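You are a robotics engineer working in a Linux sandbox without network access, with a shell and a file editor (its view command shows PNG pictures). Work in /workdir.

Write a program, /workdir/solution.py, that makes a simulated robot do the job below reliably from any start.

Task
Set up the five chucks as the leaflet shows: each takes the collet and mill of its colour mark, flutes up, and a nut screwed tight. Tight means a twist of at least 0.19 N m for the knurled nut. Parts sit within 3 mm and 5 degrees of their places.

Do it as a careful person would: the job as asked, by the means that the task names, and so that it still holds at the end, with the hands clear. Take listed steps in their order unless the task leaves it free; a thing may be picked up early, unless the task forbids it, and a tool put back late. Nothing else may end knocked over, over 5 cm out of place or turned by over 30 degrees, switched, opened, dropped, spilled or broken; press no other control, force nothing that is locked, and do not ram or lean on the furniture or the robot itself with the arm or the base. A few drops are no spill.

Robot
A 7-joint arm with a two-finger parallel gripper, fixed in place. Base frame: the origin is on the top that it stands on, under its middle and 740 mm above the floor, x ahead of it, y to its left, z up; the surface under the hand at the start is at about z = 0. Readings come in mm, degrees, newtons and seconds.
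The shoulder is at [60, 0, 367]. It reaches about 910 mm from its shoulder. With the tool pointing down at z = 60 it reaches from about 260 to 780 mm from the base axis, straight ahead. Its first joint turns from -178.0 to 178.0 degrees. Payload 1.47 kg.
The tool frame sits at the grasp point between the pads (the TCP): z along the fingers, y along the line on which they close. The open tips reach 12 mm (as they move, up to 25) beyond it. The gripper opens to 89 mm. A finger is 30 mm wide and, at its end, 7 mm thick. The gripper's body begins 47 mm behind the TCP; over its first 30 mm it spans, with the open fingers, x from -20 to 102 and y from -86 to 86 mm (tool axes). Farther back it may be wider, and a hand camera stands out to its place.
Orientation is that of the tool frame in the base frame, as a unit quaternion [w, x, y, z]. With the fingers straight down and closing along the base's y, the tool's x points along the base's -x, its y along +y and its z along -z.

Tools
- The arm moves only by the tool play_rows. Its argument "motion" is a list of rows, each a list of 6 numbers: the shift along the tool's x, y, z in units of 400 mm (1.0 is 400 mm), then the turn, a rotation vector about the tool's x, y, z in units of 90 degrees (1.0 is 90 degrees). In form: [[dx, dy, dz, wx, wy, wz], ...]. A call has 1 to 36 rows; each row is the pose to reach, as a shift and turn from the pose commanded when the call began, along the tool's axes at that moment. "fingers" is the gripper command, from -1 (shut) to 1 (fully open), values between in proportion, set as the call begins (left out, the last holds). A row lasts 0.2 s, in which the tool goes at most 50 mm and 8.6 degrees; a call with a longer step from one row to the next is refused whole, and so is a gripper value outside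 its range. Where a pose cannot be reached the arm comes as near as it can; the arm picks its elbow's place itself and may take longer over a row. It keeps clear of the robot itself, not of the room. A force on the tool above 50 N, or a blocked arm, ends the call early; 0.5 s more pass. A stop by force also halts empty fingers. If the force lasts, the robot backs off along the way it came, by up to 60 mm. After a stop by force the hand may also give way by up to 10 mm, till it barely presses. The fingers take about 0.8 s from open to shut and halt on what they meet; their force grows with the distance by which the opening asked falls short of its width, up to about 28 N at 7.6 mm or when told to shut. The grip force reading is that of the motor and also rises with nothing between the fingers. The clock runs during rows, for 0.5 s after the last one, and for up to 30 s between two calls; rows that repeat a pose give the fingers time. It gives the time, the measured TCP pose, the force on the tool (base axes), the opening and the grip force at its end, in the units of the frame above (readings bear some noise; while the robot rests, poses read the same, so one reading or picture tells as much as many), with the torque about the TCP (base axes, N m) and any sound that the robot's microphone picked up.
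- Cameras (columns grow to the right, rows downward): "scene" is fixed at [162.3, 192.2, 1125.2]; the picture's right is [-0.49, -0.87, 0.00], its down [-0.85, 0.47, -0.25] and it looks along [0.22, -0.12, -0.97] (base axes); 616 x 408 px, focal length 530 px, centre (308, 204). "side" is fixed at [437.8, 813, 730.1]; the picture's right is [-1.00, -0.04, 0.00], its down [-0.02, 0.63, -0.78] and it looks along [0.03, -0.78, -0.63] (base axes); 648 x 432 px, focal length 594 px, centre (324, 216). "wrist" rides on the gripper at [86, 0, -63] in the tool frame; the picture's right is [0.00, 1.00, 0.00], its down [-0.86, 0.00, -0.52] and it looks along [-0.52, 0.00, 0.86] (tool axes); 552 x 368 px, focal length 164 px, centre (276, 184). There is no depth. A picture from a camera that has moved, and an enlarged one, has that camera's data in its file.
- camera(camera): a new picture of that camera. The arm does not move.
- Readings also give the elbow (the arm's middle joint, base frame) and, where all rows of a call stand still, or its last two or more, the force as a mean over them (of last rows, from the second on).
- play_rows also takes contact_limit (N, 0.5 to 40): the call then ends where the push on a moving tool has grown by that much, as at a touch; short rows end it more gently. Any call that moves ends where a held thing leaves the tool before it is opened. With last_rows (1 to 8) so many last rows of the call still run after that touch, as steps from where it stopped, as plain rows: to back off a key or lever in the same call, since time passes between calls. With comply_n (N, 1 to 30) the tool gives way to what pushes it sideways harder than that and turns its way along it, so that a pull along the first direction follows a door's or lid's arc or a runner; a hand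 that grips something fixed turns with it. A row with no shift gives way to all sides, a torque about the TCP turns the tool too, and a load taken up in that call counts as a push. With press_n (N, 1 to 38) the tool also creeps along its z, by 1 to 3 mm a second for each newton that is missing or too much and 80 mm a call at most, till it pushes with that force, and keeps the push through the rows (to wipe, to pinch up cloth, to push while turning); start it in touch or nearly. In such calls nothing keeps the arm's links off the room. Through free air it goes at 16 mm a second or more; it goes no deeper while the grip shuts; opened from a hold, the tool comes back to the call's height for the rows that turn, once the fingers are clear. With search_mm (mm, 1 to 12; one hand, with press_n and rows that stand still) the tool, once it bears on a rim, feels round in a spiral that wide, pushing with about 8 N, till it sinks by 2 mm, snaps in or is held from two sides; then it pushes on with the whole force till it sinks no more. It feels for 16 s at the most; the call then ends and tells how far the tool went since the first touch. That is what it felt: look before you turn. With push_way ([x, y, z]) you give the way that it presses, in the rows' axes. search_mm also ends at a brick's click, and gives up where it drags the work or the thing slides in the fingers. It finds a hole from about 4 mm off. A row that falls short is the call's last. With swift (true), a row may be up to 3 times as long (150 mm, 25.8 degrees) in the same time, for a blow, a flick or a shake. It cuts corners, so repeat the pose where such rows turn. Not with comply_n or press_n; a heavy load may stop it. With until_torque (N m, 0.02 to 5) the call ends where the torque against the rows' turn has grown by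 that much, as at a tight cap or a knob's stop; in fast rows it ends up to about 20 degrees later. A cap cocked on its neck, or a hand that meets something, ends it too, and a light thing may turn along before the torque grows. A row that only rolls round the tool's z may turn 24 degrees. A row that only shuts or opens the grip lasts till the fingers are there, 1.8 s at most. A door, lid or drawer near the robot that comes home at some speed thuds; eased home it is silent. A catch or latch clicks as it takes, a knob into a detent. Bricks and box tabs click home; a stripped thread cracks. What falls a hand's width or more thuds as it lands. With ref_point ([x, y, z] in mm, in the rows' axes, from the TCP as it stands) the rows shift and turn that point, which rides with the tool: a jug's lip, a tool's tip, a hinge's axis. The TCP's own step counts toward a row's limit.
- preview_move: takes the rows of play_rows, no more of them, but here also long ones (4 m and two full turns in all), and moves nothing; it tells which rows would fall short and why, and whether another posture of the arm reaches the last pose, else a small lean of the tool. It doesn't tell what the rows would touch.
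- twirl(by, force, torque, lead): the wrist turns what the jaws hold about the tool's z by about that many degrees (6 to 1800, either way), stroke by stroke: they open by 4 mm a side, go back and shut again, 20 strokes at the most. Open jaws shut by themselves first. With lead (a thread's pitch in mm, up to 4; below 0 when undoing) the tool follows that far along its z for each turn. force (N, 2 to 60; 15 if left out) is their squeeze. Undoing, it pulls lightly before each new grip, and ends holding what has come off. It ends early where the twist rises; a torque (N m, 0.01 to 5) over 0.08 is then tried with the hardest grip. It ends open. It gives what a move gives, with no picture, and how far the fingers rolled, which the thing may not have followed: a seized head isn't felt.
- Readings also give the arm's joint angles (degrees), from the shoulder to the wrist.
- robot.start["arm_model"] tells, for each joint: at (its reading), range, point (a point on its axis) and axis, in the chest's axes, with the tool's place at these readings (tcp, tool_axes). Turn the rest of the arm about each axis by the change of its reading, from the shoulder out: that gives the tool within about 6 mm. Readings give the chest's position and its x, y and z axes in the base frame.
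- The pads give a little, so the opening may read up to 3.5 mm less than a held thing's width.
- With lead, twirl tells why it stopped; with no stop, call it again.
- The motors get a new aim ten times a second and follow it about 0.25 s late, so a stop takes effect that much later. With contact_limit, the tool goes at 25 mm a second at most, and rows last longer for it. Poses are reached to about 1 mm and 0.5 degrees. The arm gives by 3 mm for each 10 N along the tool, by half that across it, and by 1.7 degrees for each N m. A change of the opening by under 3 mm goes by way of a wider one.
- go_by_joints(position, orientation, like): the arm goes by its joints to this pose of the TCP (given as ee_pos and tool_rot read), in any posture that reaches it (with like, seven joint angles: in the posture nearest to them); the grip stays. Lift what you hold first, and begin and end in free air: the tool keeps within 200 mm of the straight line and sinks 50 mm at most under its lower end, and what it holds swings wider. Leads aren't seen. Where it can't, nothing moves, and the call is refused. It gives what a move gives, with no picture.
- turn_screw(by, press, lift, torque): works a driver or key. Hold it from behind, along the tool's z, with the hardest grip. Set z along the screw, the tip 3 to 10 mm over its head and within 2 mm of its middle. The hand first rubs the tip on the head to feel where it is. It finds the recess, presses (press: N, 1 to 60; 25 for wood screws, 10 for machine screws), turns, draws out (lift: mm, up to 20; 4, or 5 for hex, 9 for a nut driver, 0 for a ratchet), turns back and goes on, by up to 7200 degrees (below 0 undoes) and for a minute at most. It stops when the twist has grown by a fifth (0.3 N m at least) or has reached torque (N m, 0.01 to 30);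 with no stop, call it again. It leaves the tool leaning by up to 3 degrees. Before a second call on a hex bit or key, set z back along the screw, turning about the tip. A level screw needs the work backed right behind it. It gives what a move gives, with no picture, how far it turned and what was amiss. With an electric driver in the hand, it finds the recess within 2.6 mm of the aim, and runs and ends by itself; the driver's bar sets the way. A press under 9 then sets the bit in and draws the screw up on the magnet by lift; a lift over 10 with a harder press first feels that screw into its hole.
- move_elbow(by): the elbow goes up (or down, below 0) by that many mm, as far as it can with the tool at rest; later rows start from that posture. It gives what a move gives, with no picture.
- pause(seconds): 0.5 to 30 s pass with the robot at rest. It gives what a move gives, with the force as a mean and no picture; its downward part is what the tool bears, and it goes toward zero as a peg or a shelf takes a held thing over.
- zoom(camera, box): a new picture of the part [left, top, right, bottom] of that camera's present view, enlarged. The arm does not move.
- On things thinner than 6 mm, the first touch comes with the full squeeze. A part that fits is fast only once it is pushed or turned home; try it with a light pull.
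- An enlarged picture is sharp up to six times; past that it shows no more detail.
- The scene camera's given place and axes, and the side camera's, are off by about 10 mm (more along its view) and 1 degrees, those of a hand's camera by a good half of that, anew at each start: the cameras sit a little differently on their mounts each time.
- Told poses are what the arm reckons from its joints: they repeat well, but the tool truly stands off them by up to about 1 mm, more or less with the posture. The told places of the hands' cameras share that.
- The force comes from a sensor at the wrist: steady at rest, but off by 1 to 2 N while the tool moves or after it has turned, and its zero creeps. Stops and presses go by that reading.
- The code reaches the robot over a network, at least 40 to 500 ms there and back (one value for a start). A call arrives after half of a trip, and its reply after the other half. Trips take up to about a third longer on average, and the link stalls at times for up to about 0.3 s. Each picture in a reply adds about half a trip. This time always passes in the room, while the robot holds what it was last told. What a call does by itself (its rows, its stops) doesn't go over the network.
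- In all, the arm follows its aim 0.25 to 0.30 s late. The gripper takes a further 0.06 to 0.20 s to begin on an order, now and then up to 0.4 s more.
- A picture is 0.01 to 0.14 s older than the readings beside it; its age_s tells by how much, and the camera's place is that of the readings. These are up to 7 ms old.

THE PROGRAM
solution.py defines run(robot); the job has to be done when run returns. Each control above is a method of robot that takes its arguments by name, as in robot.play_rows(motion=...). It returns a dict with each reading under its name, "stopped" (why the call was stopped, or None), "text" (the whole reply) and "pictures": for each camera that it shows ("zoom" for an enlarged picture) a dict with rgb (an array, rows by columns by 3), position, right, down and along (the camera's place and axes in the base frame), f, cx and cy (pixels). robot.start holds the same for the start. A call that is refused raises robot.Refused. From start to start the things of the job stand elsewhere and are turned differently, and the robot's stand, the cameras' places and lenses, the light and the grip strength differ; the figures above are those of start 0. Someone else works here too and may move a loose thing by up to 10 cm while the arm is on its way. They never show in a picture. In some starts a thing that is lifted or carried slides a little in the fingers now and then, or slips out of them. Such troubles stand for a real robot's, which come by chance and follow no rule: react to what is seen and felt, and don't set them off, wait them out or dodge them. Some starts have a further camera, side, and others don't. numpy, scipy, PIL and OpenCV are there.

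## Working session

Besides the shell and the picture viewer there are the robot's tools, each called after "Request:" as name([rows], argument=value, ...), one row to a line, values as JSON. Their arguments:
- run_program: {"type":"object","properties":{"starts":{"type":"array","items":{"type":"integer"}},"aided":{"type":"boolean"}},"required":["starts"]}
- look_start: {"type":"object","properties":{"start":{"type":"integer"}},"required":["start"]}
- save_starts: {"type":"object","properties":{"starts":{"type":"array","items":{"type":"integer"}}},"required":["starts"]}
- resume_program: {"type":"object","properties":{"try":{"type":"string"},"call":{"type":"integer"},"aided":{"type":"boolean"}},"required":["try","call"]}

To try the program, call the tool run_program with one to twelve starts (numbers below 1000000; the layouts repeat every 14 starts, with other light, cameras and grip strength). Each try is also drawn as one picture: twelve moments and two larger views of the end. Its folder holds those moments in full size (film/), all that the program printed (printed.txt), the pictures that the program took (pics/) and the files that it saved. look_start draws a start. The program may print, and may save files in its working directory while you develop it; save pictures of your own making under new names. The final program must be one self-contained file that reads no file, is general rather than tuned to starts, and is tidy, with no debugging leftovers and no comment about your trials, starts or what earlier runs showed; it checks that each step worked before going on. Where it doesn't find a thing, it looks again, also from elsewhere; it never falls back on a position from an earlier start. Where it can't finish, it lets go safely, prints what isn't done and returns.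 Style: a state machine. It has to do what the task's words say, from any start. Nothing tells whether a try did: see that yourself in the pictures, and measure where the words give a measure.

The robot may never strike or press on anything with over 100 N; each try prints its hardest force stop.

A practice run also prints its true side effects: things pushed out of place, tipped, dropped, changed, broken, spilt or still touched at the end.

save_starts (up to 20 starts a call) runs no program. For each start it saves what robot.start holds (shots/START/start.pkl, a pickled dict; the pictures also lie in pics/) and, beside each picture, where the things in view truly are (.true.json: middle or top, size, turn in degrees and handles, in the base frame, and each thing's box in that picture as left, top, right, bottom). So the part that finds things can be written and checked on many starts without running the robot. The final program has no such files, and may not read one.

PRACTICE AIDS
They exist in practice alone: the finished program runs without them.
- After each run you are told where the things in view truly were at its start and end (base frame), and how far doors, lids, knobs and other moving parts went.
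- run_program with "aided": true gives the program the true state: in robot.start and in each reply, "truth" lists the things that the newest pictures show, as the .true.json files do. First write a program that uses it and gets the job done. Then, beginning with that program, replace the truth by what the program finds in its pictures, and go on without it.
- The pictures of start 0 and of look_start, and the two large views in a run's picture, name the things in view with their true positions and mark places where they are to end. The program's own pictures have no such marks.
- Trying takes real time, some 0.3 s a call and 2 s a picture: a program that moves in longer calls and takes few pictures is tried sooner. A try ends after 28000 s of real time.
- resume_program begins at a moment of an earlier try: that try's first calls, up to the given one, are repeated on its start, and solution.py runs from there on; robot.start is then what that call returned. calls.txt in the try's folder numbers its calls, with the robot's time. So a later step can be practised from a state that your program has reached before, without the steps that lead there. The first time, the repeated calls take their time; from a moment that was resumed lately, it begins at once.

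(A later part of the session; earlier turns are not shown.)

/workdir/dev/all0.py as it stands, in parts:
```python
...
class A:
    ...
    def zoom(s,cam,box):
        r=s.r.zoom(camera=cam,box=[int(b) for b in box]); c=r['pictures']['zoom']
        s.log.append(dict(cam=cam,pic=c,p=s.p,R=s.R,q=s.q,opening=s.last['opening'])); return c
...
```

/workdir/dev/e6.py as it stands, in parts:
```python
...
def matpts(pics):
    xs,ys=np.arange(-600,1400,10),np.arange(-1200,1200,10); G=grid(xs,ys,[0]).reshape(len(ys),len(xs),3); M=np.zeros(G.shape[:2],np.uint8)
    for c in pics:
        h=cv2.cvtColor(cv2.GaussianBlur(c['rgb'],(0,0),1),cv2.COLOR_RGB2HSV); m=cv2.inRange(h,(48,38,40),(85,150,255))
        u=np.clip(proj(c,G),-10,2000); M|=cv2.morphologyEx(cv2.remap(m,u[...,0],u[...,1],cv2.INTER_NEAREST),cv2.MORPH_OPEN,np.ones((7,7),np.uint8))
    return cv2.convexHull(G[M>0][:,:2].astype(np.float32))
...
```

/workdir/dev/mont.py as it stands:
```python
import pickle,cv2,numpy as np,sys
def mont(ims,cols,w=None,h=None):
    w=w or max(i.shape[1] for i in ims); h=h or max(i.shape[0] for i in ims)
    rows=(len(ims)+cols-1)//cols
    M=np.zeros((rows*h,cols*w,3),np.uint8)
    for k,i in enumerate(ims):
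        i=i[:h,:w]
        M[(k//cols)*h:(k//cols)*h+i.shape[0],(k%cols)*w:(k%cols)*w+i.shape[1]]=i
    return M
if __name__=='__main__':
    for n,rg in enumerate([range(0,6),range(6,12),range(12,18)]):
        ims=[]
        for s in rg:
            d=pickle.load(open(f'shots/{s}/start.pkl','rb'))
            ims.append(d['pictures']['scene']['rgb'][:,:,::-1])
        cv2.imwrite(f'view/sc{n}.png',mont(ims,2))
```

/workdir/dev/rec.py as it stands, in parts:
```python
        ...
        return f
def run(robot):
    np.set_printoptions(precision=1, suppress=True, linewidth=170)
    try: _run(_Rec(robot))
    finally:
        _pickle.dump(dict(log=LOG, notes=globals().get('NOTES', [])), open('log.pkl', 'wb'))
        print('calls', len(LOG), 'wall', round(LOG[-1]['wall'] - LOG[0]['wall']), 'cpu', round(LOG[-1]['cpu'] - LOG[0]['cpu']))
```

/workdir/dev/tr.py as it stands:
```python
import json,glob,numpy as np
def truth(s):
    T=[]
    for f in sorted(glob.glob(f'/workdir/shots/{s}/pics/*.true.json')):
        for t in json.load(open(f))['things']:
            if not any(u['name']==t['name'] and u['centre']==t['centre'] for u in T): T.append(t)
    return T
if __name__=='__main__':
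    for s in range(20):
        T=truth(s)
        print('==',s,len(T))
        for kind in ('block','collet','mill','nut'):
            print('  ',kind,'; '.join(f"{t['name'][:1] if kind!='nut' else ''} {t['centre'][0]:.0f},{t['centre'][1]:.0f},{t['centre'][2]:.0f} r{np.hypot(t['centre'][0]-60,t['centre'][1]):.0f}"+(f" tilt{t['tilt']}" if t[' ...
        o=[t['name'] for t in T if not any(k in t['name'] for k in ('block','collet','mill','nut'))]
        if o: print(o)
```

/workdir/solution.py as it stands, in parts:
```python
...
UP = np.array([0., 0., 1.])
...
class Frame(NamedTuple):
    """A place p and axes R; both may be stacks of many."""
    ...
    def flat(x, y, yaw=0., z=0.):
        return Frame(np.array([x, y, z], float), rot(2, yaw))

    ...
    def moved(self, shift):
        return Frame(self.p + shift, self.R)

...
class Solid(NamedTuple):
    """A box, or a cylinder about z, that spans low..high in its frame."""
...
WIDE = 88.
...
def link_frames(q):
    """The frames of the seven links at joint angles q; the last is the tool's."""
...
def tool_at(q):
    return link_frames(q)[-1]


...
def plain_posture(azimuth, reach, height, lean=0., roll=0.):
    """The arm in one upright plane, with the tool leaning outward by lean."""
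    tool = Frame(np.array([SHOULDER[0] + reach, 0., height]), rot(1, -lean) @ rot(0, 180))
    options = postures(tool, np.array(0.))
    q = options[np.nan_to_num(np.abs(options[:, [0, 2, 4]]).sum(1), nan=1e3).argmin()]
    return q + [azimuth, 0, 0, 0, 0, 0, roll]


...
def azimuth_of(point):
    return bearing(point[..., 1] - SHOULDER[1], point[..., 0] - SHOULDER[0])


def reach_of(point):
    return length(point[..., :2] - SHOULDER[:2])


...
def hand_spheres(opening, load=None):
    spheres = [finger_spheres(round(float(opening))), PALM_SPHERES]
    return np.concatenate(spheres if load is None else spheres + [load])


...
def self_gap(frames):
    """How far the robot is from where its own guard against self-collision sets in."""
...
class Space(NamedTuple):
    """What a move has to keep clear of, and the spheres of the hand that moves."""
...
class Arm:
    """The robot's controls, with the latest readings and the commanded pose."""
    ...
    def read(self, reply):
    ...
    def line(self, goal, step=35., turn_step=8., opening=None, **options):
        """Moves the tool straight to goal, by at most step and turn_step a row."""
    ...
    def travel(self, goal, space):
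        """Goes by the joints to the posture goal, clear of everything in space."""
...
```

```bash
cd /workdir && python3 - <<'E'
s=open('dev/e6.py').read()
i=s.index('def run(robot)')
s=s[:i]+'''def stations(hull):
    out={}
    for a in range(-135,70,25):
        for r in range(500,330,-20):
            q=plain_posture(a,r,400,max(0,(r-400)/4))
            if cv2.pointPolygonTest(hull,tuple(map(float,tool_at(q).p[:2])),True)>105 and self_gap(link_frames(q))>5:
                out[a]=q; break
    return out
def run(robot):
    arm=Arm(robot); pics=list(robot.start['pictures'].values())
    space=Space([Solid(Frame.flat(0,0),(-2e3,-2e3,-100),(2e3,2e3,290))],[],hand_spheres(WIDE))
    arm.line(arm.aim.moved(UP*max(0,380-arm.tool.p[2])),opening=WIDE)
    done=[]
    while True:
        ok={a:q for a,q in stations(matpts(pics)).items() if a not in done}
        if not ok: break
        a=min(ok,key=lambda a:abs(a-azimuth_of(arm.tool.p))); done.append(a)
        try: arm.travel(ok[a],space)
        except Trouble as e: print(a,e); continue
        print(a,np.abs(arm.q-ok[a]).max().round(),end='; ')
        pics.append(robot.zoom(camera='wrist',box=[69,10,483,286])['pictures']['zoom'])
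        robot.zoom(camera='wrist',box=[138,140,414,324])
        robot.zoom(camera='wrist',box=[138,10,414,194])
    p=robot.zoom(camera='wrist',box=[200,10,300,294])['pictures']['zoom']; print(p['rgb'].shape,p['f'],p['cx'],p['cy'])
'''
open('dev/e6.py','w').write(s)
E
cat dev/src/[1-4]*.py dev/e6.py dev/rec.py > solution.py && python3 - <<'E'
import pickle,time
from solution import *
for s in range(20):
    d=pickle.load(open(f'shots/{s}/start.pkl','rb')); hull=matpts(d['pictures'].values())
    print(s,[(a,int(reach_of(tool_at(q).p)+.5)) for a,q in stations(hull).items()])
E
```

```text
0 [(-60, 500), (-35, 500), (-10, 500), (15, 500), (40, 500)]
1 [(-85, 380), (-60, 500), (-35, 500), (-10, 500), (15, 500), (40, 500)]
2 [(-110, 440), (-85, 500), (-60, 500), (-35, 500), (-10, 500)]
3 [(-85, 360), (-60, 500), (-35, 500), (-10, 500), (15, 500), (40, 500)]
4 [(-60, 500), (-35, 500), (-10, 500), (15, 500), (40, 500)]
5 [(-85, 380), (-60, 500), (-35, 500), (-10, 500), (15, 500), (40, 500)]
6 [(-60, 500), (-35, 500), (-10, 500), (15, 500), (40, 500)]
7 [(-60, 500), (-35, 500), (-10, 500), (15, 500), (40, 500)]
8 [(-85, 500), (-60, 500), (-35, 500), (-10, 500), (15, 500)]
9 [(-85, 360), (-60, 500), (-35, 500), (-10, 500), (15, 500), (40, 500)]
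10 [(-85, 380), (-60, 500), (-35, 500), (-10, 500), (15, 500), (40, 500)]
11 [(-85, 380), (-60, 500), (-35, 500), (-10, 500), (15, 500), (40, 500)]
12 [(-60, 500), (-35, 500), (-10, 500), (15, 500), (40, 500)]
13 [(-110, 480), (-85, 500), (-60, 500), (-35, 500), (-10, 500)]
14 [(-85, 340), (-60, 500), (-35, 440), (-10, 420), (15, 480), (40, 500)]
15 [(-85, 360), (-60, 500), (-35, 500), (-10, 500), (15, 500), (40, 500)]
16 [(-110, 480), (-85, 500), (-60, 500), (-35, 500), (-10, 500)]
17 [(-60, 500), (-35, 500), (-10, 500), (15, 500), (40, 500)]
18 [(-60, 500), (-35, 500), (-10, 500), (15, 500), (40, 500)]
19 [(-85, 400), (-60, 500), (-35, 500), (-10, 500), (15, 500), (40, 500)]
```

Request:
run_program(starts=[0,1,2,3,4,5,6,8,9,10,12,13], aided=true)

```text
start 0: the program ran to its end; ended at 18 s after 22 calls; force stops 0; side effects: none; picture: runs/008_start0/film.png
truly, at the start (base frame, mm): chuck setting block middle [373.0, 6.0, 46.0], turned -133.0 degrees; red-topped collet middle [571.0, 28.0, 20.0], turned 145.0 degrees; red-banded mill middle [589.0, 302.0, 47.0], turned -135.0 degrees; yellow-topped collet middle [457.0, 303.0, 20.0], turned 76.0 degrees; yellow-banded mill middle [747.0, 144.0, 41.0], turned -135.0 degrees; green-topped collet middle [794.0, 211.0, 20.0], turned -36.0 degrees; green-banded mill middle [668.0, 223.0, 51.0], turned -135.0 degrees; blue-topped collet middle [790.0, -38.0, 20.0], turned -59.0 degrees; blue-banded mill middle [629.0, 262.0, 43.0], turned -135.0 degrees; white-topped collet middle [612.0, 166.0, 25.0], turned -135.0 degrees; white-banded mill middle [708.0, 183.0, 48.0], turned -135.0 degrees; knurled nut middle [168.0, 32.0, 11.0], turned -116.0 degrees; knurled nut middle [109.0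, -218.0, 19.0], turned -135.0 degrees; knurled nut middle [195.0, -190.0, 19.0], turned -135.0 degrees; knurled nut middle [110.0, -354.0, 11.0], turned 79.0 degrees; knurled nut middle [377.0, -386.0, 11.0], turned -98.0 degrees
truly, at the end (base frame, mm): chuck setting block middle [373.0, 6.0, 46.0], turned -133.0 degrees; red-topped collet middle [571.0, 28.0, 20.0], turned 145.0 degrees; red-banded mill middle [589.0, 302.0, 47.0], turned -135.0 degrees; yellow-topped collet middle [457.0, 303.0, 20.0], turned 76.0 degrees; yellow-banded mill middle [747.0, 144.0, 41.0], turned -135.0 degrees; green-topped collet middle [794.0, 211.0, 20.0], turned -36.0 degrees; green-banded mill middle [668.0, 223.0, 51.0], turned -135.0 degrees; blue-topped collet middle [790.0, -38.0, 20.0], turned -59.0 degrees; blue-banded mill middle [629.0, 262.0, 43.0], turned -135.0 degrees; white-topped collet middle [612.0, 166.0, 25.0], turned -135.0 degrees; white-banded mill middle [708.0, 183.0, 48.0], turned -135.0 degrees; knurled nut middle [168.0, 32.0, 11.0], turned -116.0 degrees; knurled nut middle [109.0, -218.0, 19.0], turned -135.0 degrees; knurled nut middle [195.0, -190.0, 19.0], turned -135.0 degrees; knurled nut middle [110.0, -354.0, 11.0], turned 79.0 degrees; knurled nut middle [377.0, -386.0, 11.0], turned -98.0 degrees
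-35 3.0; -60 2.0; -10 0.0; 15 1.0; 40 1.0; (368, 552, 3) 212.4 309.7 225.5
calls 23 wall 20 cpu 1

start 1: the program ran to its end; ended at 26 s after 27 calls; force stops 0; side effects: none; picture: runs/008_start1/film.png
truly, at the start (base frame, mm): chuck setting block middle [359.0, -2.0, 46.0], turned -136.0 degrees; red-topped collet middle [519.0, 6.0, 20.0], turned 179.0 degrees; red-banded mill middle [589.0, 302.0, 47.0], turned -135.0 degrees; yellow-topped collet middle [578.0, 65.0, 20.0], turned -160.0 degrees; yellow-banded mill middle [747.0, 144.0, 41.0], turned -135.0 degrees; green-topped collet middle [291.0, 75.0, 20.0], turned 166.0 degrees; green-banded mill middle [668.0, 223.0, 51.0], turned -135.0 degrees; blue-topped collet middle [831.0, 108.0, 20.0], turned 60.0 degrees; blue-banded mill middle [629.0, 262.0, 43.0], turned -135.0 degrees; white-topped collet middle [414.0, 292.0, 20.0], turned 83.0 degrees; white-banded mill middle [708.0, 183.0, 48.0], turned -135.0 degrees; knurled nut middle [138.0, -152.0, 19.0], turned -135.0 degrees; knurled nut middle [111.0, -239.0, 19.0], turned -135.0 degrees; knurled nut middle [305.0, -278.0, 16.0], turned 45.0 degrees; knurled nut middle [48.0, -369.0, 11.0], turned 54.0 degrees; knurled nut middle [363.0, -396.0, 11.0], turned 116.0 degrees
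truly, at the end (base frame, mm): chuck setting block middle [359.0, -2.0, 46.0], turned -136.0 degrees; red-topped collet middle [519.0, 6.0, 20.0], turned 179.0 degrees; red-banded mill middle [589.0, 302.0, 47.0], turned -135.0 degrees; yellow-topped collet middle [578.0, 65.0, 20.0], turned -160.0 degrees; yellow-banded mill middle [747.0, 144.0, 41.0], turned -135.0 degrees; green-topped collet middle [291.0, 75.0, 20.0], turned 166.0 degrees; green-banded mill middle [668.0, 223.0, 51.0], turned -135.0 degrees; blue-topped collet middle [831.0, 108.0, 20.0], turned 60.0 degrees; blue-banded mill middle [629.0, 262.0, 43.0], turned -135.0 degrees; white-topped collet middle [414.0, 292.0, 20.0], turned 83.0 degrees; white-banded mill middle [708.0, 183.0, 48.0], turned -135.0 degrees; knurled nut middle [138.0, -152.0, 19.0], turned -135.0 degrees; knurled nut middle [111.0, -239.0, 19.0], turned -135.0 degrees; knurled nut middle [305.0, -278.0, 16.0], turned 45.0 degrees; knurled nut middle [48.0, -369.0, 11.0], turned 54.0 degrees; knurled nut middle [363.0, -396.0, 11.0], turned 116.0 degrees
-10 2.0; -35 2.0; -60 2.0; -85 3.0; 15 1.0; 40 0.0; (368, 552, 3) 212.4 309.7 225.5
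calls 28 wall 28 cpu 1

start 2: the program ran to its end; ended at 14 s after 22 calls; force stops 0; side effects: none; picture: runs/008_start2/film.png
truly, at the start (base frame, mm): chuck setting block middle [370.0, -245.0, 46.0], turned 180.0 degrees; red-topped collet middle [501.0, -361.0, 20.0], turned 147.0 degrees; red-banded mill middle [716.0, -217.0, 47.0], turned -173.0 degrees; yellow-topped collet middle [430.0, -351.0, 20.0], turned -168.0 degrees; yellow-banded mill middle [745.0, -439.0, 41.0], turned -173.0 degrees; green-topped collet middle [507.0, -78.0, 20.0], turned -119.0 degrees; green-banded mill middle [731.0, -328.0, 51.0], turned -173.0 degrees; blue-topped collet middle [514.0, -139.0, 20.0], turned -168.0 degrees; blue-banded mill middle [724.0, -272.0, 43.0], turned -173.0 degrees; white-topped collet middle [731.0, -81.0, 20.0], turned -127.0 degrees; white-banded mill middle [738.0, -383.0, 48.0], turned -173.0 degrees; knurled nut middle [266.0, -112.0, 11.0], turned 71.0 degrees; knurled nut middle [10.0, -248.0, 19.0], turned 180.0 degrees; knurled nut middle [109.0, -247.0, 19.0], turned 166.0 degrees; knurled nut middle [-102.0, -290.0, 11.0], turned -79.0 degrees; knurled nut middle [87.0, -429.0, 15.0], turned -157.0 degrees
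truly, at the end (base frame, mm): chuck setting block middle [370.0, -245.0, 46.0], turned 180.0 degrees; red-topped collet middle [501.0, -361.0, 20.0], turned 147.0 degrees; red-banded mill middle [716.0, -217.0, 47.0], turned -173.0 degrees; yellow-topped collet middle [430.0, -351.0, 20.0], turned -168.0 degrees; yellow-banded mill middle [745.0, -439.0, 41.0], turned -173.0 degrees; green-topped collet middle [507.0, -78.0, 20.0], turned -119.0 degrees; green-banded mill middle [731.0, -328.0, 51.0], turned -173.0 degrees; blue-topped collet middle [514.0, -139.0, 20.0], turned -168.0 degrees; blue-banded mill middle [724.0, -272.0, 43.0], turned -173.0 degrees; white-topped collet middle [731.0, -81.0, 20.0], turned -127.0 degrees; white-banded mill middle [738.0, -383.0, 48.0], turned -173.0 degrees; knurled nut middle [266.0, -112.0, 11.0], turned 71.0 degrees; knurled nut middle [10.0, -248.0, 19.0], turned 180.0 degrees; knurled nut middle [109.0, -247.0, 19.0], turned 166.0 degrees; knurled nut middle [-102.0, -290.0, 11.0], turned -79.0 degrees; knurled nut middle [87.0, -429.0, 15.0], turned -157.0 degrees
-10 0.0; -35 2.0; -60 2.0; -85 2.0; -110 2.0; (368, 552, 3) 212.4 309.7 225.5
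calls 23 wall 19 cpu 1

start 3: the program ran to its end; ended at 20 s after 26 calls; force stops 0; side effects: none; picture: runs/008_start3/film.png
truly, at the start (base frame, mm): chuck setting block middle [298.0, 133.0, 46.0], turned -51.0 degrees; red-topped collet middle [777.0, 188.0, 20.0], turned -73.0 degrees; red-banded mill middle [571.0, 304.0, 47.0], turned -132.0 degrees; yellow-topped collet middle [365.0, 297.0, 20.0], turned -103.0 degrees; yellow-banded mill middle [738.0, 154.0, 41.0], turned -132.0 degrees; green-topped collet middle [500.0, 124.0, 20.0], turned -10.0 degrees; green-banded mill middle [654.0, 229.0, 51.0], turned -132.0 degrees; blue-topped collet middle [817.0, -52.0, 20.0], turned -102.0 degrees; blue-banded mill middle [613.0, 267.0, 43.0], turned -132.0 degrees; white-topped collet middle [803.0, 34.0, 20.0], turned -107.0 degrees; white-banded mill middle [696.0, 192.0, 48.0], turned -132.0 degrees; knurled nut middle [176.0, -18.0, 11.0], turned -103.0 degrees; knurled nut middle [189.0, -350.0, 19.0], turned -77.0 degrees; knurled nut middle [200.0, -205.0, 19.0], turned -137.0 degrees; knurled nut middle [265.0, -84.0, 11.0], turned -11.0 degrees; knurled nut middle [313.0, -190.0, 11.0], turned -65.0 degrees
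truly, at the end (base frame, mm): chuck setting block middle [298.0, 133.0, 46.0], turned -51.0 degrees; red-topped collet middle [777.0, 188.0, 20.0], turned -73.0 degrees; red-banded mill middle [571.0, 304.0, 47.0], turned -132.0 degrees; yellow-topped collet middle [365.0, 297.0, 20.0], turned -103.0 degrees; yellow-banded mill middle [738.0, 154.0, 41.0], turned -132.0 degrees; green-topped collet middle [500.0, 124.0, 20.0], turned -10.0 degrees; green-banded mill middle [654.0, 229.0, 51.0], turned -132.0 degrees; blue-topped collet middle [817.0, -52.0, 20.0], turned -102.0 degrees; blue-banded mill middle [613.0, 267.0, 43.0], turned -132.0 degrees; white-topped collet middle [803.0, 34.0, 20.0], turned -107.0 degrees; white-banded mill middle [696.0, 192.0, 48.0], turned -132.0 degrees; knurled nut middle [176.0, -18.0, 11.0], turned -103.0 degrees; knurled nut middle [189.0, -350.0, 19.0], turned -77.0 degrees; knurled nut middle [200.0, -205.0, 19.0], turned -137.0 degrees; knurled nut middle [265.0, -84.0, 11.0], turned -11.0 degrees; knurled nut middle [313.0, -190.0, 11.0], turned -65.0 degrees
-35 2.0; -60 2.0; -85 3.0; -10 0.0; 15 1.0; 40 1.0; (368, 552, 3) 212.4 309.7 225.5
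calls 27 wall 23 cpu 1

start 4: the program ran to its end; ended at 17 s after 23 calls; force stops 0; side effects: none; picture: runs/008_start4/film.png
truly, at the start (base frame, mm): chuck setting block middle [400.0, 64.0, 46.0], turned -136.0 degrees; red-topped collet middle [517.0, 0.0, 20.0], turned 40.0 degrees; red-banded mill middle [624.0, 337.0, 47.0], turned -135.0 degrees; yellow-topped collet middle [534.0, 448.0, 20.0], turned -3.0 degrees; yellow-banded mill middle [783.0, 179.0, 41.0], turned -135.0 degrees; green-topped collet middle [789.0, 20.0, 20.0], turned 90.0 degrees; green-banded mill middle [704.0, 258.0, 51.0], turned -135.0 degrees; blue-topped collet middle [624.0, 102.0, 20.0], turned 10.0 degrees; blue-banded mill middle [664.0, 298.0, 43.0], turned -135.0 degrees; white-topped collet middle [849.0, 263.0, 20.0], turned 50.0 degrees; white-banded mill middle [743.0, 219.0, 48.0], turned -135.0 degrees; knurled nut middle [175.0, -105.0, 19.0], turned -134.0 degrees; knurled nut middle [188.0, 70.0, 11.0], turned -125.0 degrees; knurled nut middle [369.0, -294.0, 11.0], turned 103.0 degrees; knurled nut middle [399.0, -96.0, 11.0], turned -30.0 degrees; knurled nut middle [272.0, -322.0, 16.0], turned 125.0 degrees
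truly, at the end (base frame, mm): chuck setting block middle [400.0, 64.0, 46.0], turned -136.0 degrees; red-topped collet middle [517.0, 0.0, 20.0], turned 40.0 degrees; red-banded mill middle [624.0, 337.0, 47.0], turned -135.0 degrees; yellow-topped collet middle [534.0, 448.0, 20.0], turned -3.0 degrees; yellow-banded mill middle [783.0, 179.0, 41.0], turned -135.0 degrees; green-topped collet middle [789.0, 20.0, 20.0], turned 90.0 degrees; green-banded mill middle [704.0, 258.0, 51.0], turned -135.0 degrees; blue-topped collet middle [624.0, 102.0, 20.0], turned 10.0 degrees; blue-banded mill middle [664.0, 298.0, 43.0], turned -135.0 degrees; white-topped collet middle [849.0, 263.0, 20.0], turned 50.0 degrees; white-banded mill middle [743.0, 219.0, 48.0], turned -135.0 degrees; knurled nut middle [175.0, -105.0, 19.0], turned -134.0 degrees; knurled nut middle [188.0, 70.0, 11.0], turned -125.0 degrees; knurled nut middle [369.0, -294.0, 11.0], turned 103.0 degrees; knurled nut middle [399.0, -96.0, 11.0], turned -30.0 degrees; knurled nut middle [272.0, -322.0, 16.0], turned 125.0 degrees
-10 1.0; 15 1.0; 40 0.0; -35 1.0; -60 2.0; (368, 552, 3) 212.4 309.7 225.5
calls 24 wall 24 cpu 1

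start 5: the program ran to its end; ended at 22 s after 27 calls; force stops 0; side effects: none; picture: runs/008_start5/film.png
truly, at the start (base frame, mm): chuck setting block middle [348.0, 27.0, 46.0], turned 46.0 degrees; red-topped collet middle [451.0, -46.0, 20.0], turned 95.0 degrees; red-banded mill middle [595.0, 285.0, 47.0], turned -131.0 degrees; yellow-topped collet middle [297.0, 215.0, 20.0], turned 16.0 degrees; yellow-banded mill middle [764.0, 137.0, 41.0], turned -131.0 degrees; green-topped collet middle [868.0, 123.0, 20.0], turned -83.0 degrees; green-banded mill middle [680.0, 211.0, 51.0], turned -131.0 degrees; blue-topped collet middle [460.0, 324.0, 20.0], turned 136.0 degrees; blue-banded mill middle [638.0, 248.0, 43.0], turned -131.0 degrees; white-topped collet middle [627.0, 151.0, 25.0], turned -131.0 degrees; white-banded mill middle [722.0, 174.0, 48.0], turned -131.0 degrees; knurled nut middle [138.0, -152.0, 19.0], turned -135.0 degrees; knurled nut middle [111.0, -239.0, 19.0], turned -135.0 degrees; knurled nut middle [248.0, 156.0, 11.0], turned -56.0 degrees; knurled nut middle [135.0, -433.0, 11.0], turned 60.0 degrees; knurled nut middle [368.0, -410.0, 11.0], turned 120.0 degrees
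truly, at the end (base frame, mm): chuck setting block middle [348.0, 27.0, 46.0], turned 46.0 degrees; red-topped collet middle [451.0, -46.0, 20.0], turned 95.0 degrees; red-banded mill middle [595.0, 285.0, 47.0], turned -131.0 degrees; yellow-topped collet middle [297.0, 215.0, 20.0], turned 16.0 degrees; yellow-banded mill middle [764.0, 137.0, 41.0], turned -131.0 degrees; green-topped collet middle [868.0, 123.0, 20.0], turned -83.0 degrees; green-banded mill middle [680.0, 211.0, 51.0], turned -131.0 degrees; blue-topped collet middle [460.0, 324.0, 20.0], turned 136.0 degrees; blue-banded mill middle [638.0, 248.0, 43.0], turned -131.0 degrees; white-topped collet middle [627.0, 151.0, 25.0], turned -131.0 degrees; white-banded mill middle [722.0, 174.0, 48.0], turned -131.0 degrees; knurled nut middle [138.0, -152.0, 19.0], turned -135.0 degrees; knurled nut middle [111.0, -239.0, 19.0], turned -135.0 degrees; knurled nut middle [248.0, 156.0, 11.0], turned -56.0 degrees; knurled nut middle [135.0, -433.0, 11.0], turned 60.0 degrees; knurled nut middle [368.0, -410.0, 11.0], turned 120.0 degrees
-10 0.0; -35 1.0; -60 2.0; -85 3.0; 15 1.0; 40 1.0; (368, 552, 3) 212.4 309.7 225.5
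calls 28 wall 25 cpu 1

start 6: the program ran to its end; ended at 19 s after 23 calls; force stops 0; side effects: none; picture: runs/008_start6/film.png
truly, at the start (base frame, mm): chuck setting block middle [388.0, 61.0, 46.0], turned -134.0 degrees; red-topped collet middle [617.0, 144.0, 20.0], turned 122.0 degrees; red-banded mill middle [624.0, 337.0, 47.0], turned -135.0 degrees; yellow-topped collet middle [360.0, 256.0, 20.0], turned -47.0 degrees; yellow-banded mill middle [783.0, 179.0, 41.0], turned -135.0 degrees; green-topped collet middle [776.0, 62.0, 20.0], turned -60.0 degrees; green-banded mill middle [704.0, 258.0, 51.0], turned -135.0 degrees; blue-topped collet middle [517.0, 374.0, 20.0], turned 17.0 degrees; blue-banded mill middle [664.0, 298.0, 43.0], turned -135.0 degrees; white-topped collet middle [866.0, 100.0, 20.0], turned 35.0 degrees; white-banded mill middle [743.0, 219.0, 48.0], turned -135.0 degrees; knurled nut middle [364.0, -127.0, 11.0], turned -47.0 degrees; knurled nut middle [107.0, -199.0, 19.0], turned -140.0 degrees; knurled nut middle [187.0, -334.0, 17.0], turned -44.0 degrees; knurled nut middle [369.0, -304.0, 11.0], turned 53.0 degrees; knurled nut middle [250.0, -246.0, 19.0], turned -140.0 degrees
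truly, at the end (base frame, mm): chuck setting block middle [388.0, 61.0, 46.0], turned -134.0 degrees; red-topped collet middle [617.0, 144.0, 20.0], turned 122.0 degrees; red-banded mill middle [624.0, 337.0, 47.0], turned -135.0 degrees; yellow-topped collet middle [360.0, 256.0, 20.0], turned -47.0 degrees; yellow-banded mill middle [783.0, 179.0, 41.0], turned -135.0 degrees; green-topped collet middle [776.0, 62.0, 20.0], turned -60.0 degrees; green-banded mill middle [704.0, 258.0, 51.0], turned -135.0 degrees; blue-topped collet middle [517.0, 374.0, 20.0], turned 17.0 degrees; blue-banded mill middle [664.0, 298.0, 43.0], turned -135.0 degrees; white-topped collet middle [866.0, 100.0, 20.0], turned 35.0 degrees; white-banded mill middle [743.0, 219.0, 48.0], turned -135.0 degrees; knurled nut middle [364.0, -127.0, 11.0], turned -47.0 degrees; knurled nut middle [107.0, -199.0, 19.0], turned -140.0 degrees; knurled nut middle [187.0, -334.0, 17.0], turned -44.0 degrees; knurled nut middle [369.0, -304.0, 11.0], turned 53.0 degrees; knurled nut middle [250.0, -246.0, 19.0], turned -140.0 degrees
-10 0.0; -35 1.0; -60 2.0; 15 1.0; 40 1.0; (368, 552, 3) 212.4 309.7 225.5
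calls 24 wall 24 cpu 1

start 8: the program ran to its end; ended at 20 s after 22 calls; force stops 0; side effects: none; picture: runs/008_start8/film.png
truly, at the start (base frame, mm): chuck setting block middle [243.0, -340.0, 46.0], turned -85.0 degrees; red-topped collet middle [357.0, -354.0, 20.0], turned -9.0 degrees; red-banded mill middle [193.0, 16.0, 47.0], turned -86.0 degrees; yellow-topped collet middle [112.0, -296.0, 20.0], turned -140.0 degrees; yellow-banded mill middle [417.0, 32.0, 41.0], turned -86.0 degrees; green-banded mill middle [305.0, 24.0, 51.0], turned -86.0 degrees; blue-topped collet middle [108.0, -148.0, 20.0], turned 32.0 degrees; blue-banded mill middle [249.0, 20.0, 43.0], turned -86.0 degrees; white-topped collet middle [482.0, 115.0, 20.0], turned -32.0 degrees; white-banded mill middle [361.0, 28.0, 48.0], turned -86.0 degrees; knurled nut middle [190.0, -614.0, 19.0], turned -92.0 degrees; knurled nut middle [410.0, -615.0, 16.0], turned 89.0 degrees; knurled nut middle [275.0, -616.0, 19.0], turned -92.0 degrees; knurled nut middle [224.0, -746.0, 16.0], turned 130.0 degrees; knurled nut middle [400.0, -727.0, 16.0], turned 87.0 degrees; leaflet middle [500.0, -330.0, 133.0], turned -90.0 degrees
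truly, at the end (base frame, mm): chuck setting block middle [243.0, -340.0, 46.0], turned -85.0 degrees; red-topped collet middle [357.0, -354.0, 20.0], turned -9.0 degrees; red-banded mill middle [193.0, 16.0, 47.0], turned -86.0 degrees; yellow-topped collet middle [112.0, -296.0, 20.0], turned -140.0 degrees; yellow-banded mill middle [417.0, 32.0, 41.0], turned -86.0 degrees; green-topped collet middle [532.0, -70.0, 20.0], turned -21.0 degrees; green-banded mill middle [305.0, 24.0, 51.0], turned -86.0 degrees; blue-topped collet middle [108.0, -148.0, 20.0], turned 32.0 degrees; blue-banded mill middle [249.0, 20.0, 43.0], turned -86.0 degrees; white-topped collet middle [482.0, 115.0, 20.0], turned -32.0 degrees; white-banded mill middle [361.0, 28.0, 48.0], turned -86.0 degrees; knurled nut middle [190.0, -614.0, 19.0], turned -92.0 degrees; knurled nut middle [410.0, -615.0, 16.0], turned 89.0 degrees; knurled nut middle [275.0, -616.0, 19.0], turned -92.0 degrees; knurled nut middle [224.0, -746.0, 16.0], turned 130.0 degrees; knurled nut middle [400.0, -727.0, 16.0], turned 87.0 degrees
-35 2.0; -60 2.0; -85 3.0; -10 0.0; 15 0.0; (368, 552, 3) 212.4 309.7 225.5
calls 23 wall 23 cpu 1

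start 9: the program ran to its end; ended at 18 s after 26 calls; force stops 0; side effects: none; picture: runs/008_start9/film.png
truly, at the start (base frame, mm): chuck setting block middle [351.0, 28.0, 46.0], turned -136.0 degrees; red-topped collet middle [538.0, 44.0, 20.0], turned 82.0 degrees; red-banded mill middle [589.0, 302.0, 47.0], turned -135.0 degrees; yellow-topped collet middle [473.0, 327.0, 20.0], turned 86.0 degrees; yellow-banded mill middle [747.0, 144.0, 41.0], turned -135.0 degrees; green-topped collet middle [474.0, -21.0, 20.0], turned -48.0 degrees; green-banded mill middle [668.0, 223.0, 51.0], turned -135.0 degrees; blue-topped collet middle [770.0, 13.0, 20.0], turned 59.0 degrees; blue-banded mill middle [629.0, 262.0, 43.0], turned -135.0 degrees; white-topped collet middle [761.0, 225.0, 20.0], turned -23.0 degrees; white-banded mill middle [708.0, 183.0, 48.0], turned -135.0 degrees; knurled nut middle [138.0, -152.0, 19.0], turned -135.0 degrees; knurled nut middle [73.0, -395.0, 11.0], turned 41.0 degrees; knurled nut middle [198.0, -212.0, 19.0], turned -135.0 degrees; knurled nut middle [332.0, -158.0, 11.0], turned -117.0 degrees; knurled nut middle [329.0, -371.0, 11.0], turned -58.0 degrees
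truly, at the end (base frame, mm): chuck setting block middle [351.0, 28.0, 46.0], turned -136.0 degrees; red-topped collet middle [538.0, 44.0, 20.0], turned 82.0 degrees; red-banded mill middle [589.0, 302.0, 47.0], turned -135.0 degrees; yellow-topped collet middle [473.0, 327.0, 20.0], turned 86.0 degrees; yellow-banded mill middle [747.0, 144.0, 41.0], turned -135.0 degrees; green-topped collet middle [474.0, -21.0, 20.0], turned -48.0 degrees; green-banded mill middle [668.0, 223.0, 51.0], turned -135.0 degrees; blue-topped collet middle [770.0, 13.0, 20.0], turned 59.0 degrees; blue-banded mill middle [629.0, 262.0, 43.0], turned -135.0 degrees; white-topped collet middle [761.0, 225.0, 20.0], turned -23.0 degrees; white-banded mill middle [708.0, 183.0, 48.0], turned -135.0 degrees; knurled nut middle [138.0, -152.0, 19.0], turned -135.0 degrees; knurled nut middle [73.0, -395.0, 11.0], turned 41.0 degrees; knurled nut middle [198.0, -212.0, 19.0], turned -135.0 degrees; knurled nut middle [332.0, -158.0, 11.0], turned -117.0 degrees; knurled nut middle [329.0, -371.0, 11.0], turned -58.0 degrees
40 3.0; 15 1.0; -10 1.0; -35 1.0; -60 2.0; -85 3.0; (368, 552, 3) 212.4 309.7 225.5
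calls 27 wall 26 cpu 1

start 10: the program ran to its end; ended at 27 s after 27 calls; force stops 0; side effects: none; picture: runs/008_start10/film.png
truly, at the start (base frame, mm): chuck setting block middle [344.0, 36.0, 46.0], turned -122.0 degrees; red-topped collet middle [770.0, 8.0, 20.0], turned -67.0 degrees; red-banded mill middle [589.0, 302.0, 47.0], turned -135.0 degrees; yellow-topped collet middle [532.0, 245.0, 25.0], turned -135.0 degrees; yellow-banded mill middle [747.0, 144.0, 41.0], turned -135.0 degrees; green-topped collet middle [572.0, 206.0, 25.0], turned -135.0 degrees; green-banded mill middle [668.0, 223.0, 51.0], turned -135.0 degrees; blue-topped collet middle [790.0, 233.0, 20.0], turned 142.0 degrees; blue-banded mill middle [629.0, 262.0, 43.0], turned -135.0 degrees; white-topped collet middle [507.0, 314.0, 20.0], turned -11.0 degrees; white-banded mill middle [708.0, 183.0, 48.0], turned -135.0 degrees; knurled nut middle [110.0, -167.0, 19.0], turned -130.0 degrees; knurled nut middle [92.0, -255.0, 19.0], turned -130.0 degrees; knurled nut middle [198.0, -287.0, 19.0], turned 31.0 degrees; knurled nut middle [132.0, -408.0, 11.0], turned -17.0 degrees; knurled nut middle [302.0, -386.0, 11.0], turned 58.0 degrees
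truly, at the end (base frame, mm): chuck setting block middle [344.0, 36.0, 46.0], turned -122.0 degrees; red-topped collet middle [770.0, 8.0, 20.0], turned -67.0 degrees; red-banded mill middle [589.0, 302.0, 47.0], turned -135.0 degrees; yellow-topped collet middle [532.0, 245.0, 25.0], turned -135.0 degrees; yellow-banded mill middle [747.0, 144.0, 41.0], turned -135.0 degrees; green-topped collet middle [572.0, 206.0, 25.0], turned -135.0 degrees; green-banded mill middle [668.0, 223.0, 51.0], turned -135.0 degrees; blue-topped collet middle [790.0, 233.0, 20.0], turned 142.0 degrees; blue-banded mill middle [629.0, 262.0, 43.0], turned -135.0 degrees; white-topped collet middle [507.0, 314.0, 20.0], turned -11.0 degrees; white-banded mill middle [708.0, 183.0, 48.0], turned -135.0 degrees; knurled nut middle [110.0, -167.0, 19.0], turned -130.0 degrees; knurled nut middle [92.0, -255.0, 19.0], turned -130.0 degrees; knurled nut middle [198.0, -287.0, 19.0], turned 31.0 degrees; knurled nut middle [132.0, -408.0, 11.0], turned -17.0 degrees; knurled nut middle [302.0, -386.0, 11.0], turned 58.0 degrees
15 1.0; -10 1.0; -35 1.0; -60 2.0; -85 2.0; 40 1.0; (368, 552, 3) 212.4 309.7 225.5
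calls 28 wall 29 cpu 1

start 12: the program ran to its end; ended at 21 s after 22 calls; force stops 0; side effects: none; picture: runs/008_start12/film.png
truly, at the start (base frame, mm): chuck setting block middle [399.0, 71.0, 46.0], turned -137.0 degrees; red-topped collet middle [828.0, 16.0, 20.0], turned -176.0 degrees; red-banded mill middle [621.0, 351.0, 47.0], turned -133.0 degrees; yellow-topped collet middle [597.0, 118.0, 20.0], turned -18.0 degrees; yellow-banded mill middle [785.0, 199.0, 41.0], turned -133.0 degrees; green-topped collet middle [325.0, 156.0, 20.0], turned 10.0 degrees; green-banded mill middle [703.0, 275.0, 51.0], turned -133.0 degrees; blue-topped collet middle [785.0, 54.0, 20.0], turned -142.0 degrees; blue-banded mill middle [662.0, 313.0, 43.0], turned -133.0 degrees; white-topped collet middle [552.0, 389.0, 20.0], turned 62.0 degrees; white-banded mill middle [744.0, 237.0, 48.0], turned -133.0 degrees; knurled nut middle [218.0, 72.0, 11.0], turned 101.0 degrees; knurled nut middle [131.0, -213.0, 19.0], turned -122.0 degrees; knurled nut middle [355.0, -135.0, 11.0], turned 48.0 degrees; knurled nut middle [385.0, -349.0, 11.0], turned 122.0 degrees; knurled nut middle [258.0, -418.0, 11.0], turned -91.0 degrees
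truly, at the end (base frame, mm): chuck setting block middle [399.0, 71.0, 46.0], turned -137.0 degrees; red-topped collet middle [828.0, 16.0, 20.0], turned -176.0 degrees; red-banded mill middle [621.0, 351.0, 47.0], turned -133.0 degrees; yellow-topped collet middle [597.0, 118.0, 20.0], turned -18.0 degrees; yellow-banded mill middle [785.0, 199.0, 41.0], turned -133.0 degrees; green-topped collet middle [325.0, 156.0, 20.0], turned 10.0 degrees; green-banded mill middle [703.0, 275.0, 51.0], turned -133.0 degrees; blue-topped collet middle [785.0, 54.0, 20.0], turned -142.0 degrees; blue-banded mill middle [662.0, 313.0, 43.0], turned -133.0 degrees; white-topped collet middle [552.0, 389.0, 20.0], turned 62.0 degrees; white-banded mill middle [744.0, 237.0, 48.0], turned -133.0 degrees; knurled nut middle [218.0, 72.0, 11.0], turned 101.0 degrees; knurled nut middle [131.0, -213.0, 19.0], turned -122.0 degrees; knurled nut middle [355.0, -135.0, 11.0], turned 48.0 degrees; knurled nut middle [385.0, -349.0, 11.0], turned 122.0 degrees; knurled nut middle [258.0, -418.0, 11.0], turned -91.0 degrees
40 4.0; 15 0.0; -10 1.0; -35 1.0; -60 2.0; (368, 552, 3) 212.4 309.7 225.5
calls 23 wall 22 cpu 1

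start 13: the program ran to its end; ended at 12 s after 22 calls; force stops 0; side effects: none; picture: runs/008_start13/film.png
truly, at the start (base frame, mm): chuck setting block middle [370.0, -195.0, 46.0], turned 180.0 degrees; red-topped collet middle [528.0, -313.0, 20.0], turned 20.0 degrees; red-banded mill middle [730.0, -153.0, 47.0], turned 180.0 degrees; yellow-topped collet middle [476.0, -22.0, 20.0], turned -118.0 degrees; yellow-banded mill middle [730.0, -377.0, 41.0], turned 180.0 degrees; green-topped collet middle [295.0, -297.0, 20.0], turned -105.0 degrees; green-banded mill middle [730.0, -265.0, 51.0], turned 180.0 degrees; blue-topped collet middle [724.0, 32.0, 20.0], turned 48.0 degrees; blue-banded mill middle [730.0, -209.0, 43.0], turned 180.0 degrees; white-topped collet middle [650.0, -540.0, 20.0], turned 133.0 degrees; white-banded mill middle [730.0, -321.0, 48.0], turned 180.0 degrees; knurled nut middle [98.0, -175.0, 19.0], turned 176.0 degrees; knurled nut middle [15.0, -212.0, 19.0], turned 176.0 degrees; knurled nut middle [92.0, -260.0, 19.0], turned 176.0 degrees; knurled nut middle [-130.0, -306.0, 11.0], turned -165.0 degrees; knurled nut middle [23.0, -384.0, 17.0], turned -156.0 degrees
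truly, at the end (base frame, mm): chuck setting block middle [370.0, -195.0, 46.0], turned 180.0 degrees; red-topped collet middle [528.0, -313.0, 20.0], turned 20.0 degrees; red-banded mill middle [730.0, -153.0, 47.0], turned 180.0 degrees; yellow-topped collet middle [476.0, -22.0, 20.0], turned -118.0 degrees; yellow-banded mill middle [730.0, -377.0, 41.0], turned 180.0 degrees; green-topped collet middle [295.0, -297.0, 20.0], turned -105.0 degrees; green-banded mill middle [730.0, -265.0, 51.0], turned 180.0 degrees; blue-topped collet middle [724.0, 32.0, 20.0], turned 48.0 degrees; blue-banded mill middle [730.0, -209.0, 43.0], turned 180.0 degrees; white-topped collet middle [650.0, -540.0, 20.0], turned 133.0 degrees; white-banded mill middle [730.0, -321.0, 48.0], turned 180.0 degrees; knurled nut middle [98.0, -175.0, 19.0], turned 176.0 degrees; knurled nut middle [15.0, -212.0, 19.0], turned 176.0 degrees; knurled nut middle [92.0, -260.0, 19.0], turned 176.0 degrees; knurled nut middle [-130.0, -306.0, 11.0], turned -165.0 degrees; knurled nut middle [23.0, -384.0, 17.0], turned -156.0 degrees
-85 6.0; -110 4.0; -60 2.0; -35 1.0; -10 0.0; (368, 552, 3) 212.4 309.7 225.5
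calls 23 wall 19 cpu 1
```

```bash
cd /workdir
cat > dev/load.py <<'E'
import pickle,cv2,glob,sys,os,json,numpy as np,time
sys.path.insert(0,'/workdir/dev')
from mont import mont
from tr import truth
np.set_printoptions(precision=1,suppress=True,linewidth=170)
def src(pat='*'):
    return ''.join(open(f).read() for f in sorted(glob.glob(f'/workdir/dev/src/{pat}.py')))
def load(run):
    d=pickle.load(open(f'/workdir/runs/{run}/log.pkl','rb')); L=d['log']
    files=sorted(glob.glob(f'/workdir/runs/{run}/pics/*.png'),key=lambda f:int(os.path.basename(f).split('_')[0]))
    n0=int(os.path.basename(files[0]).split('_')[0])
    rest=[f for f in files if int(os.path.basename(f).split('_')[0])>n0 or not L[0]['reply']['pictures']]
    for i,l in enumerate(L):
        for c,p in l['reply']['pictures'].items():
            f=f'/workdir/runs/{run}/pics/{n0:03d}_{c}.png' if i==0 else rest.pop(0)
            p['rgb']=np.ascontiguousarray(cv2.imread(f)[:,:,::-1])
    load.notes=d['notes']
    return L
def show(ims,cols,name='a'):
    cv2.imwrite(f'/workdir/view/{name}.png',mont([np.ascontiguousarray(i[:,:,::-1]) if i.ndim==3 else np.dstack([i]*3) for i in ims],cols))
E
python3 - <<'E'
import sys; sys.path.insert(0,'dev')
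from load import *
ims=[]
for s,k in ((0,1),(1,3),(3,5),(4,2),(5,0),(6,3),(8,4),(8,2),(9,1),(10,0),(12,1),(13,0)):
    L=load(f'008_start{s}'); P=[l['reply']['pictures']['zoom'] for l in L if l['name']=='zoom']
    ims.append(P[3*k]['rgb'])
show(ims,3)
E
```

```text
(no output)
```

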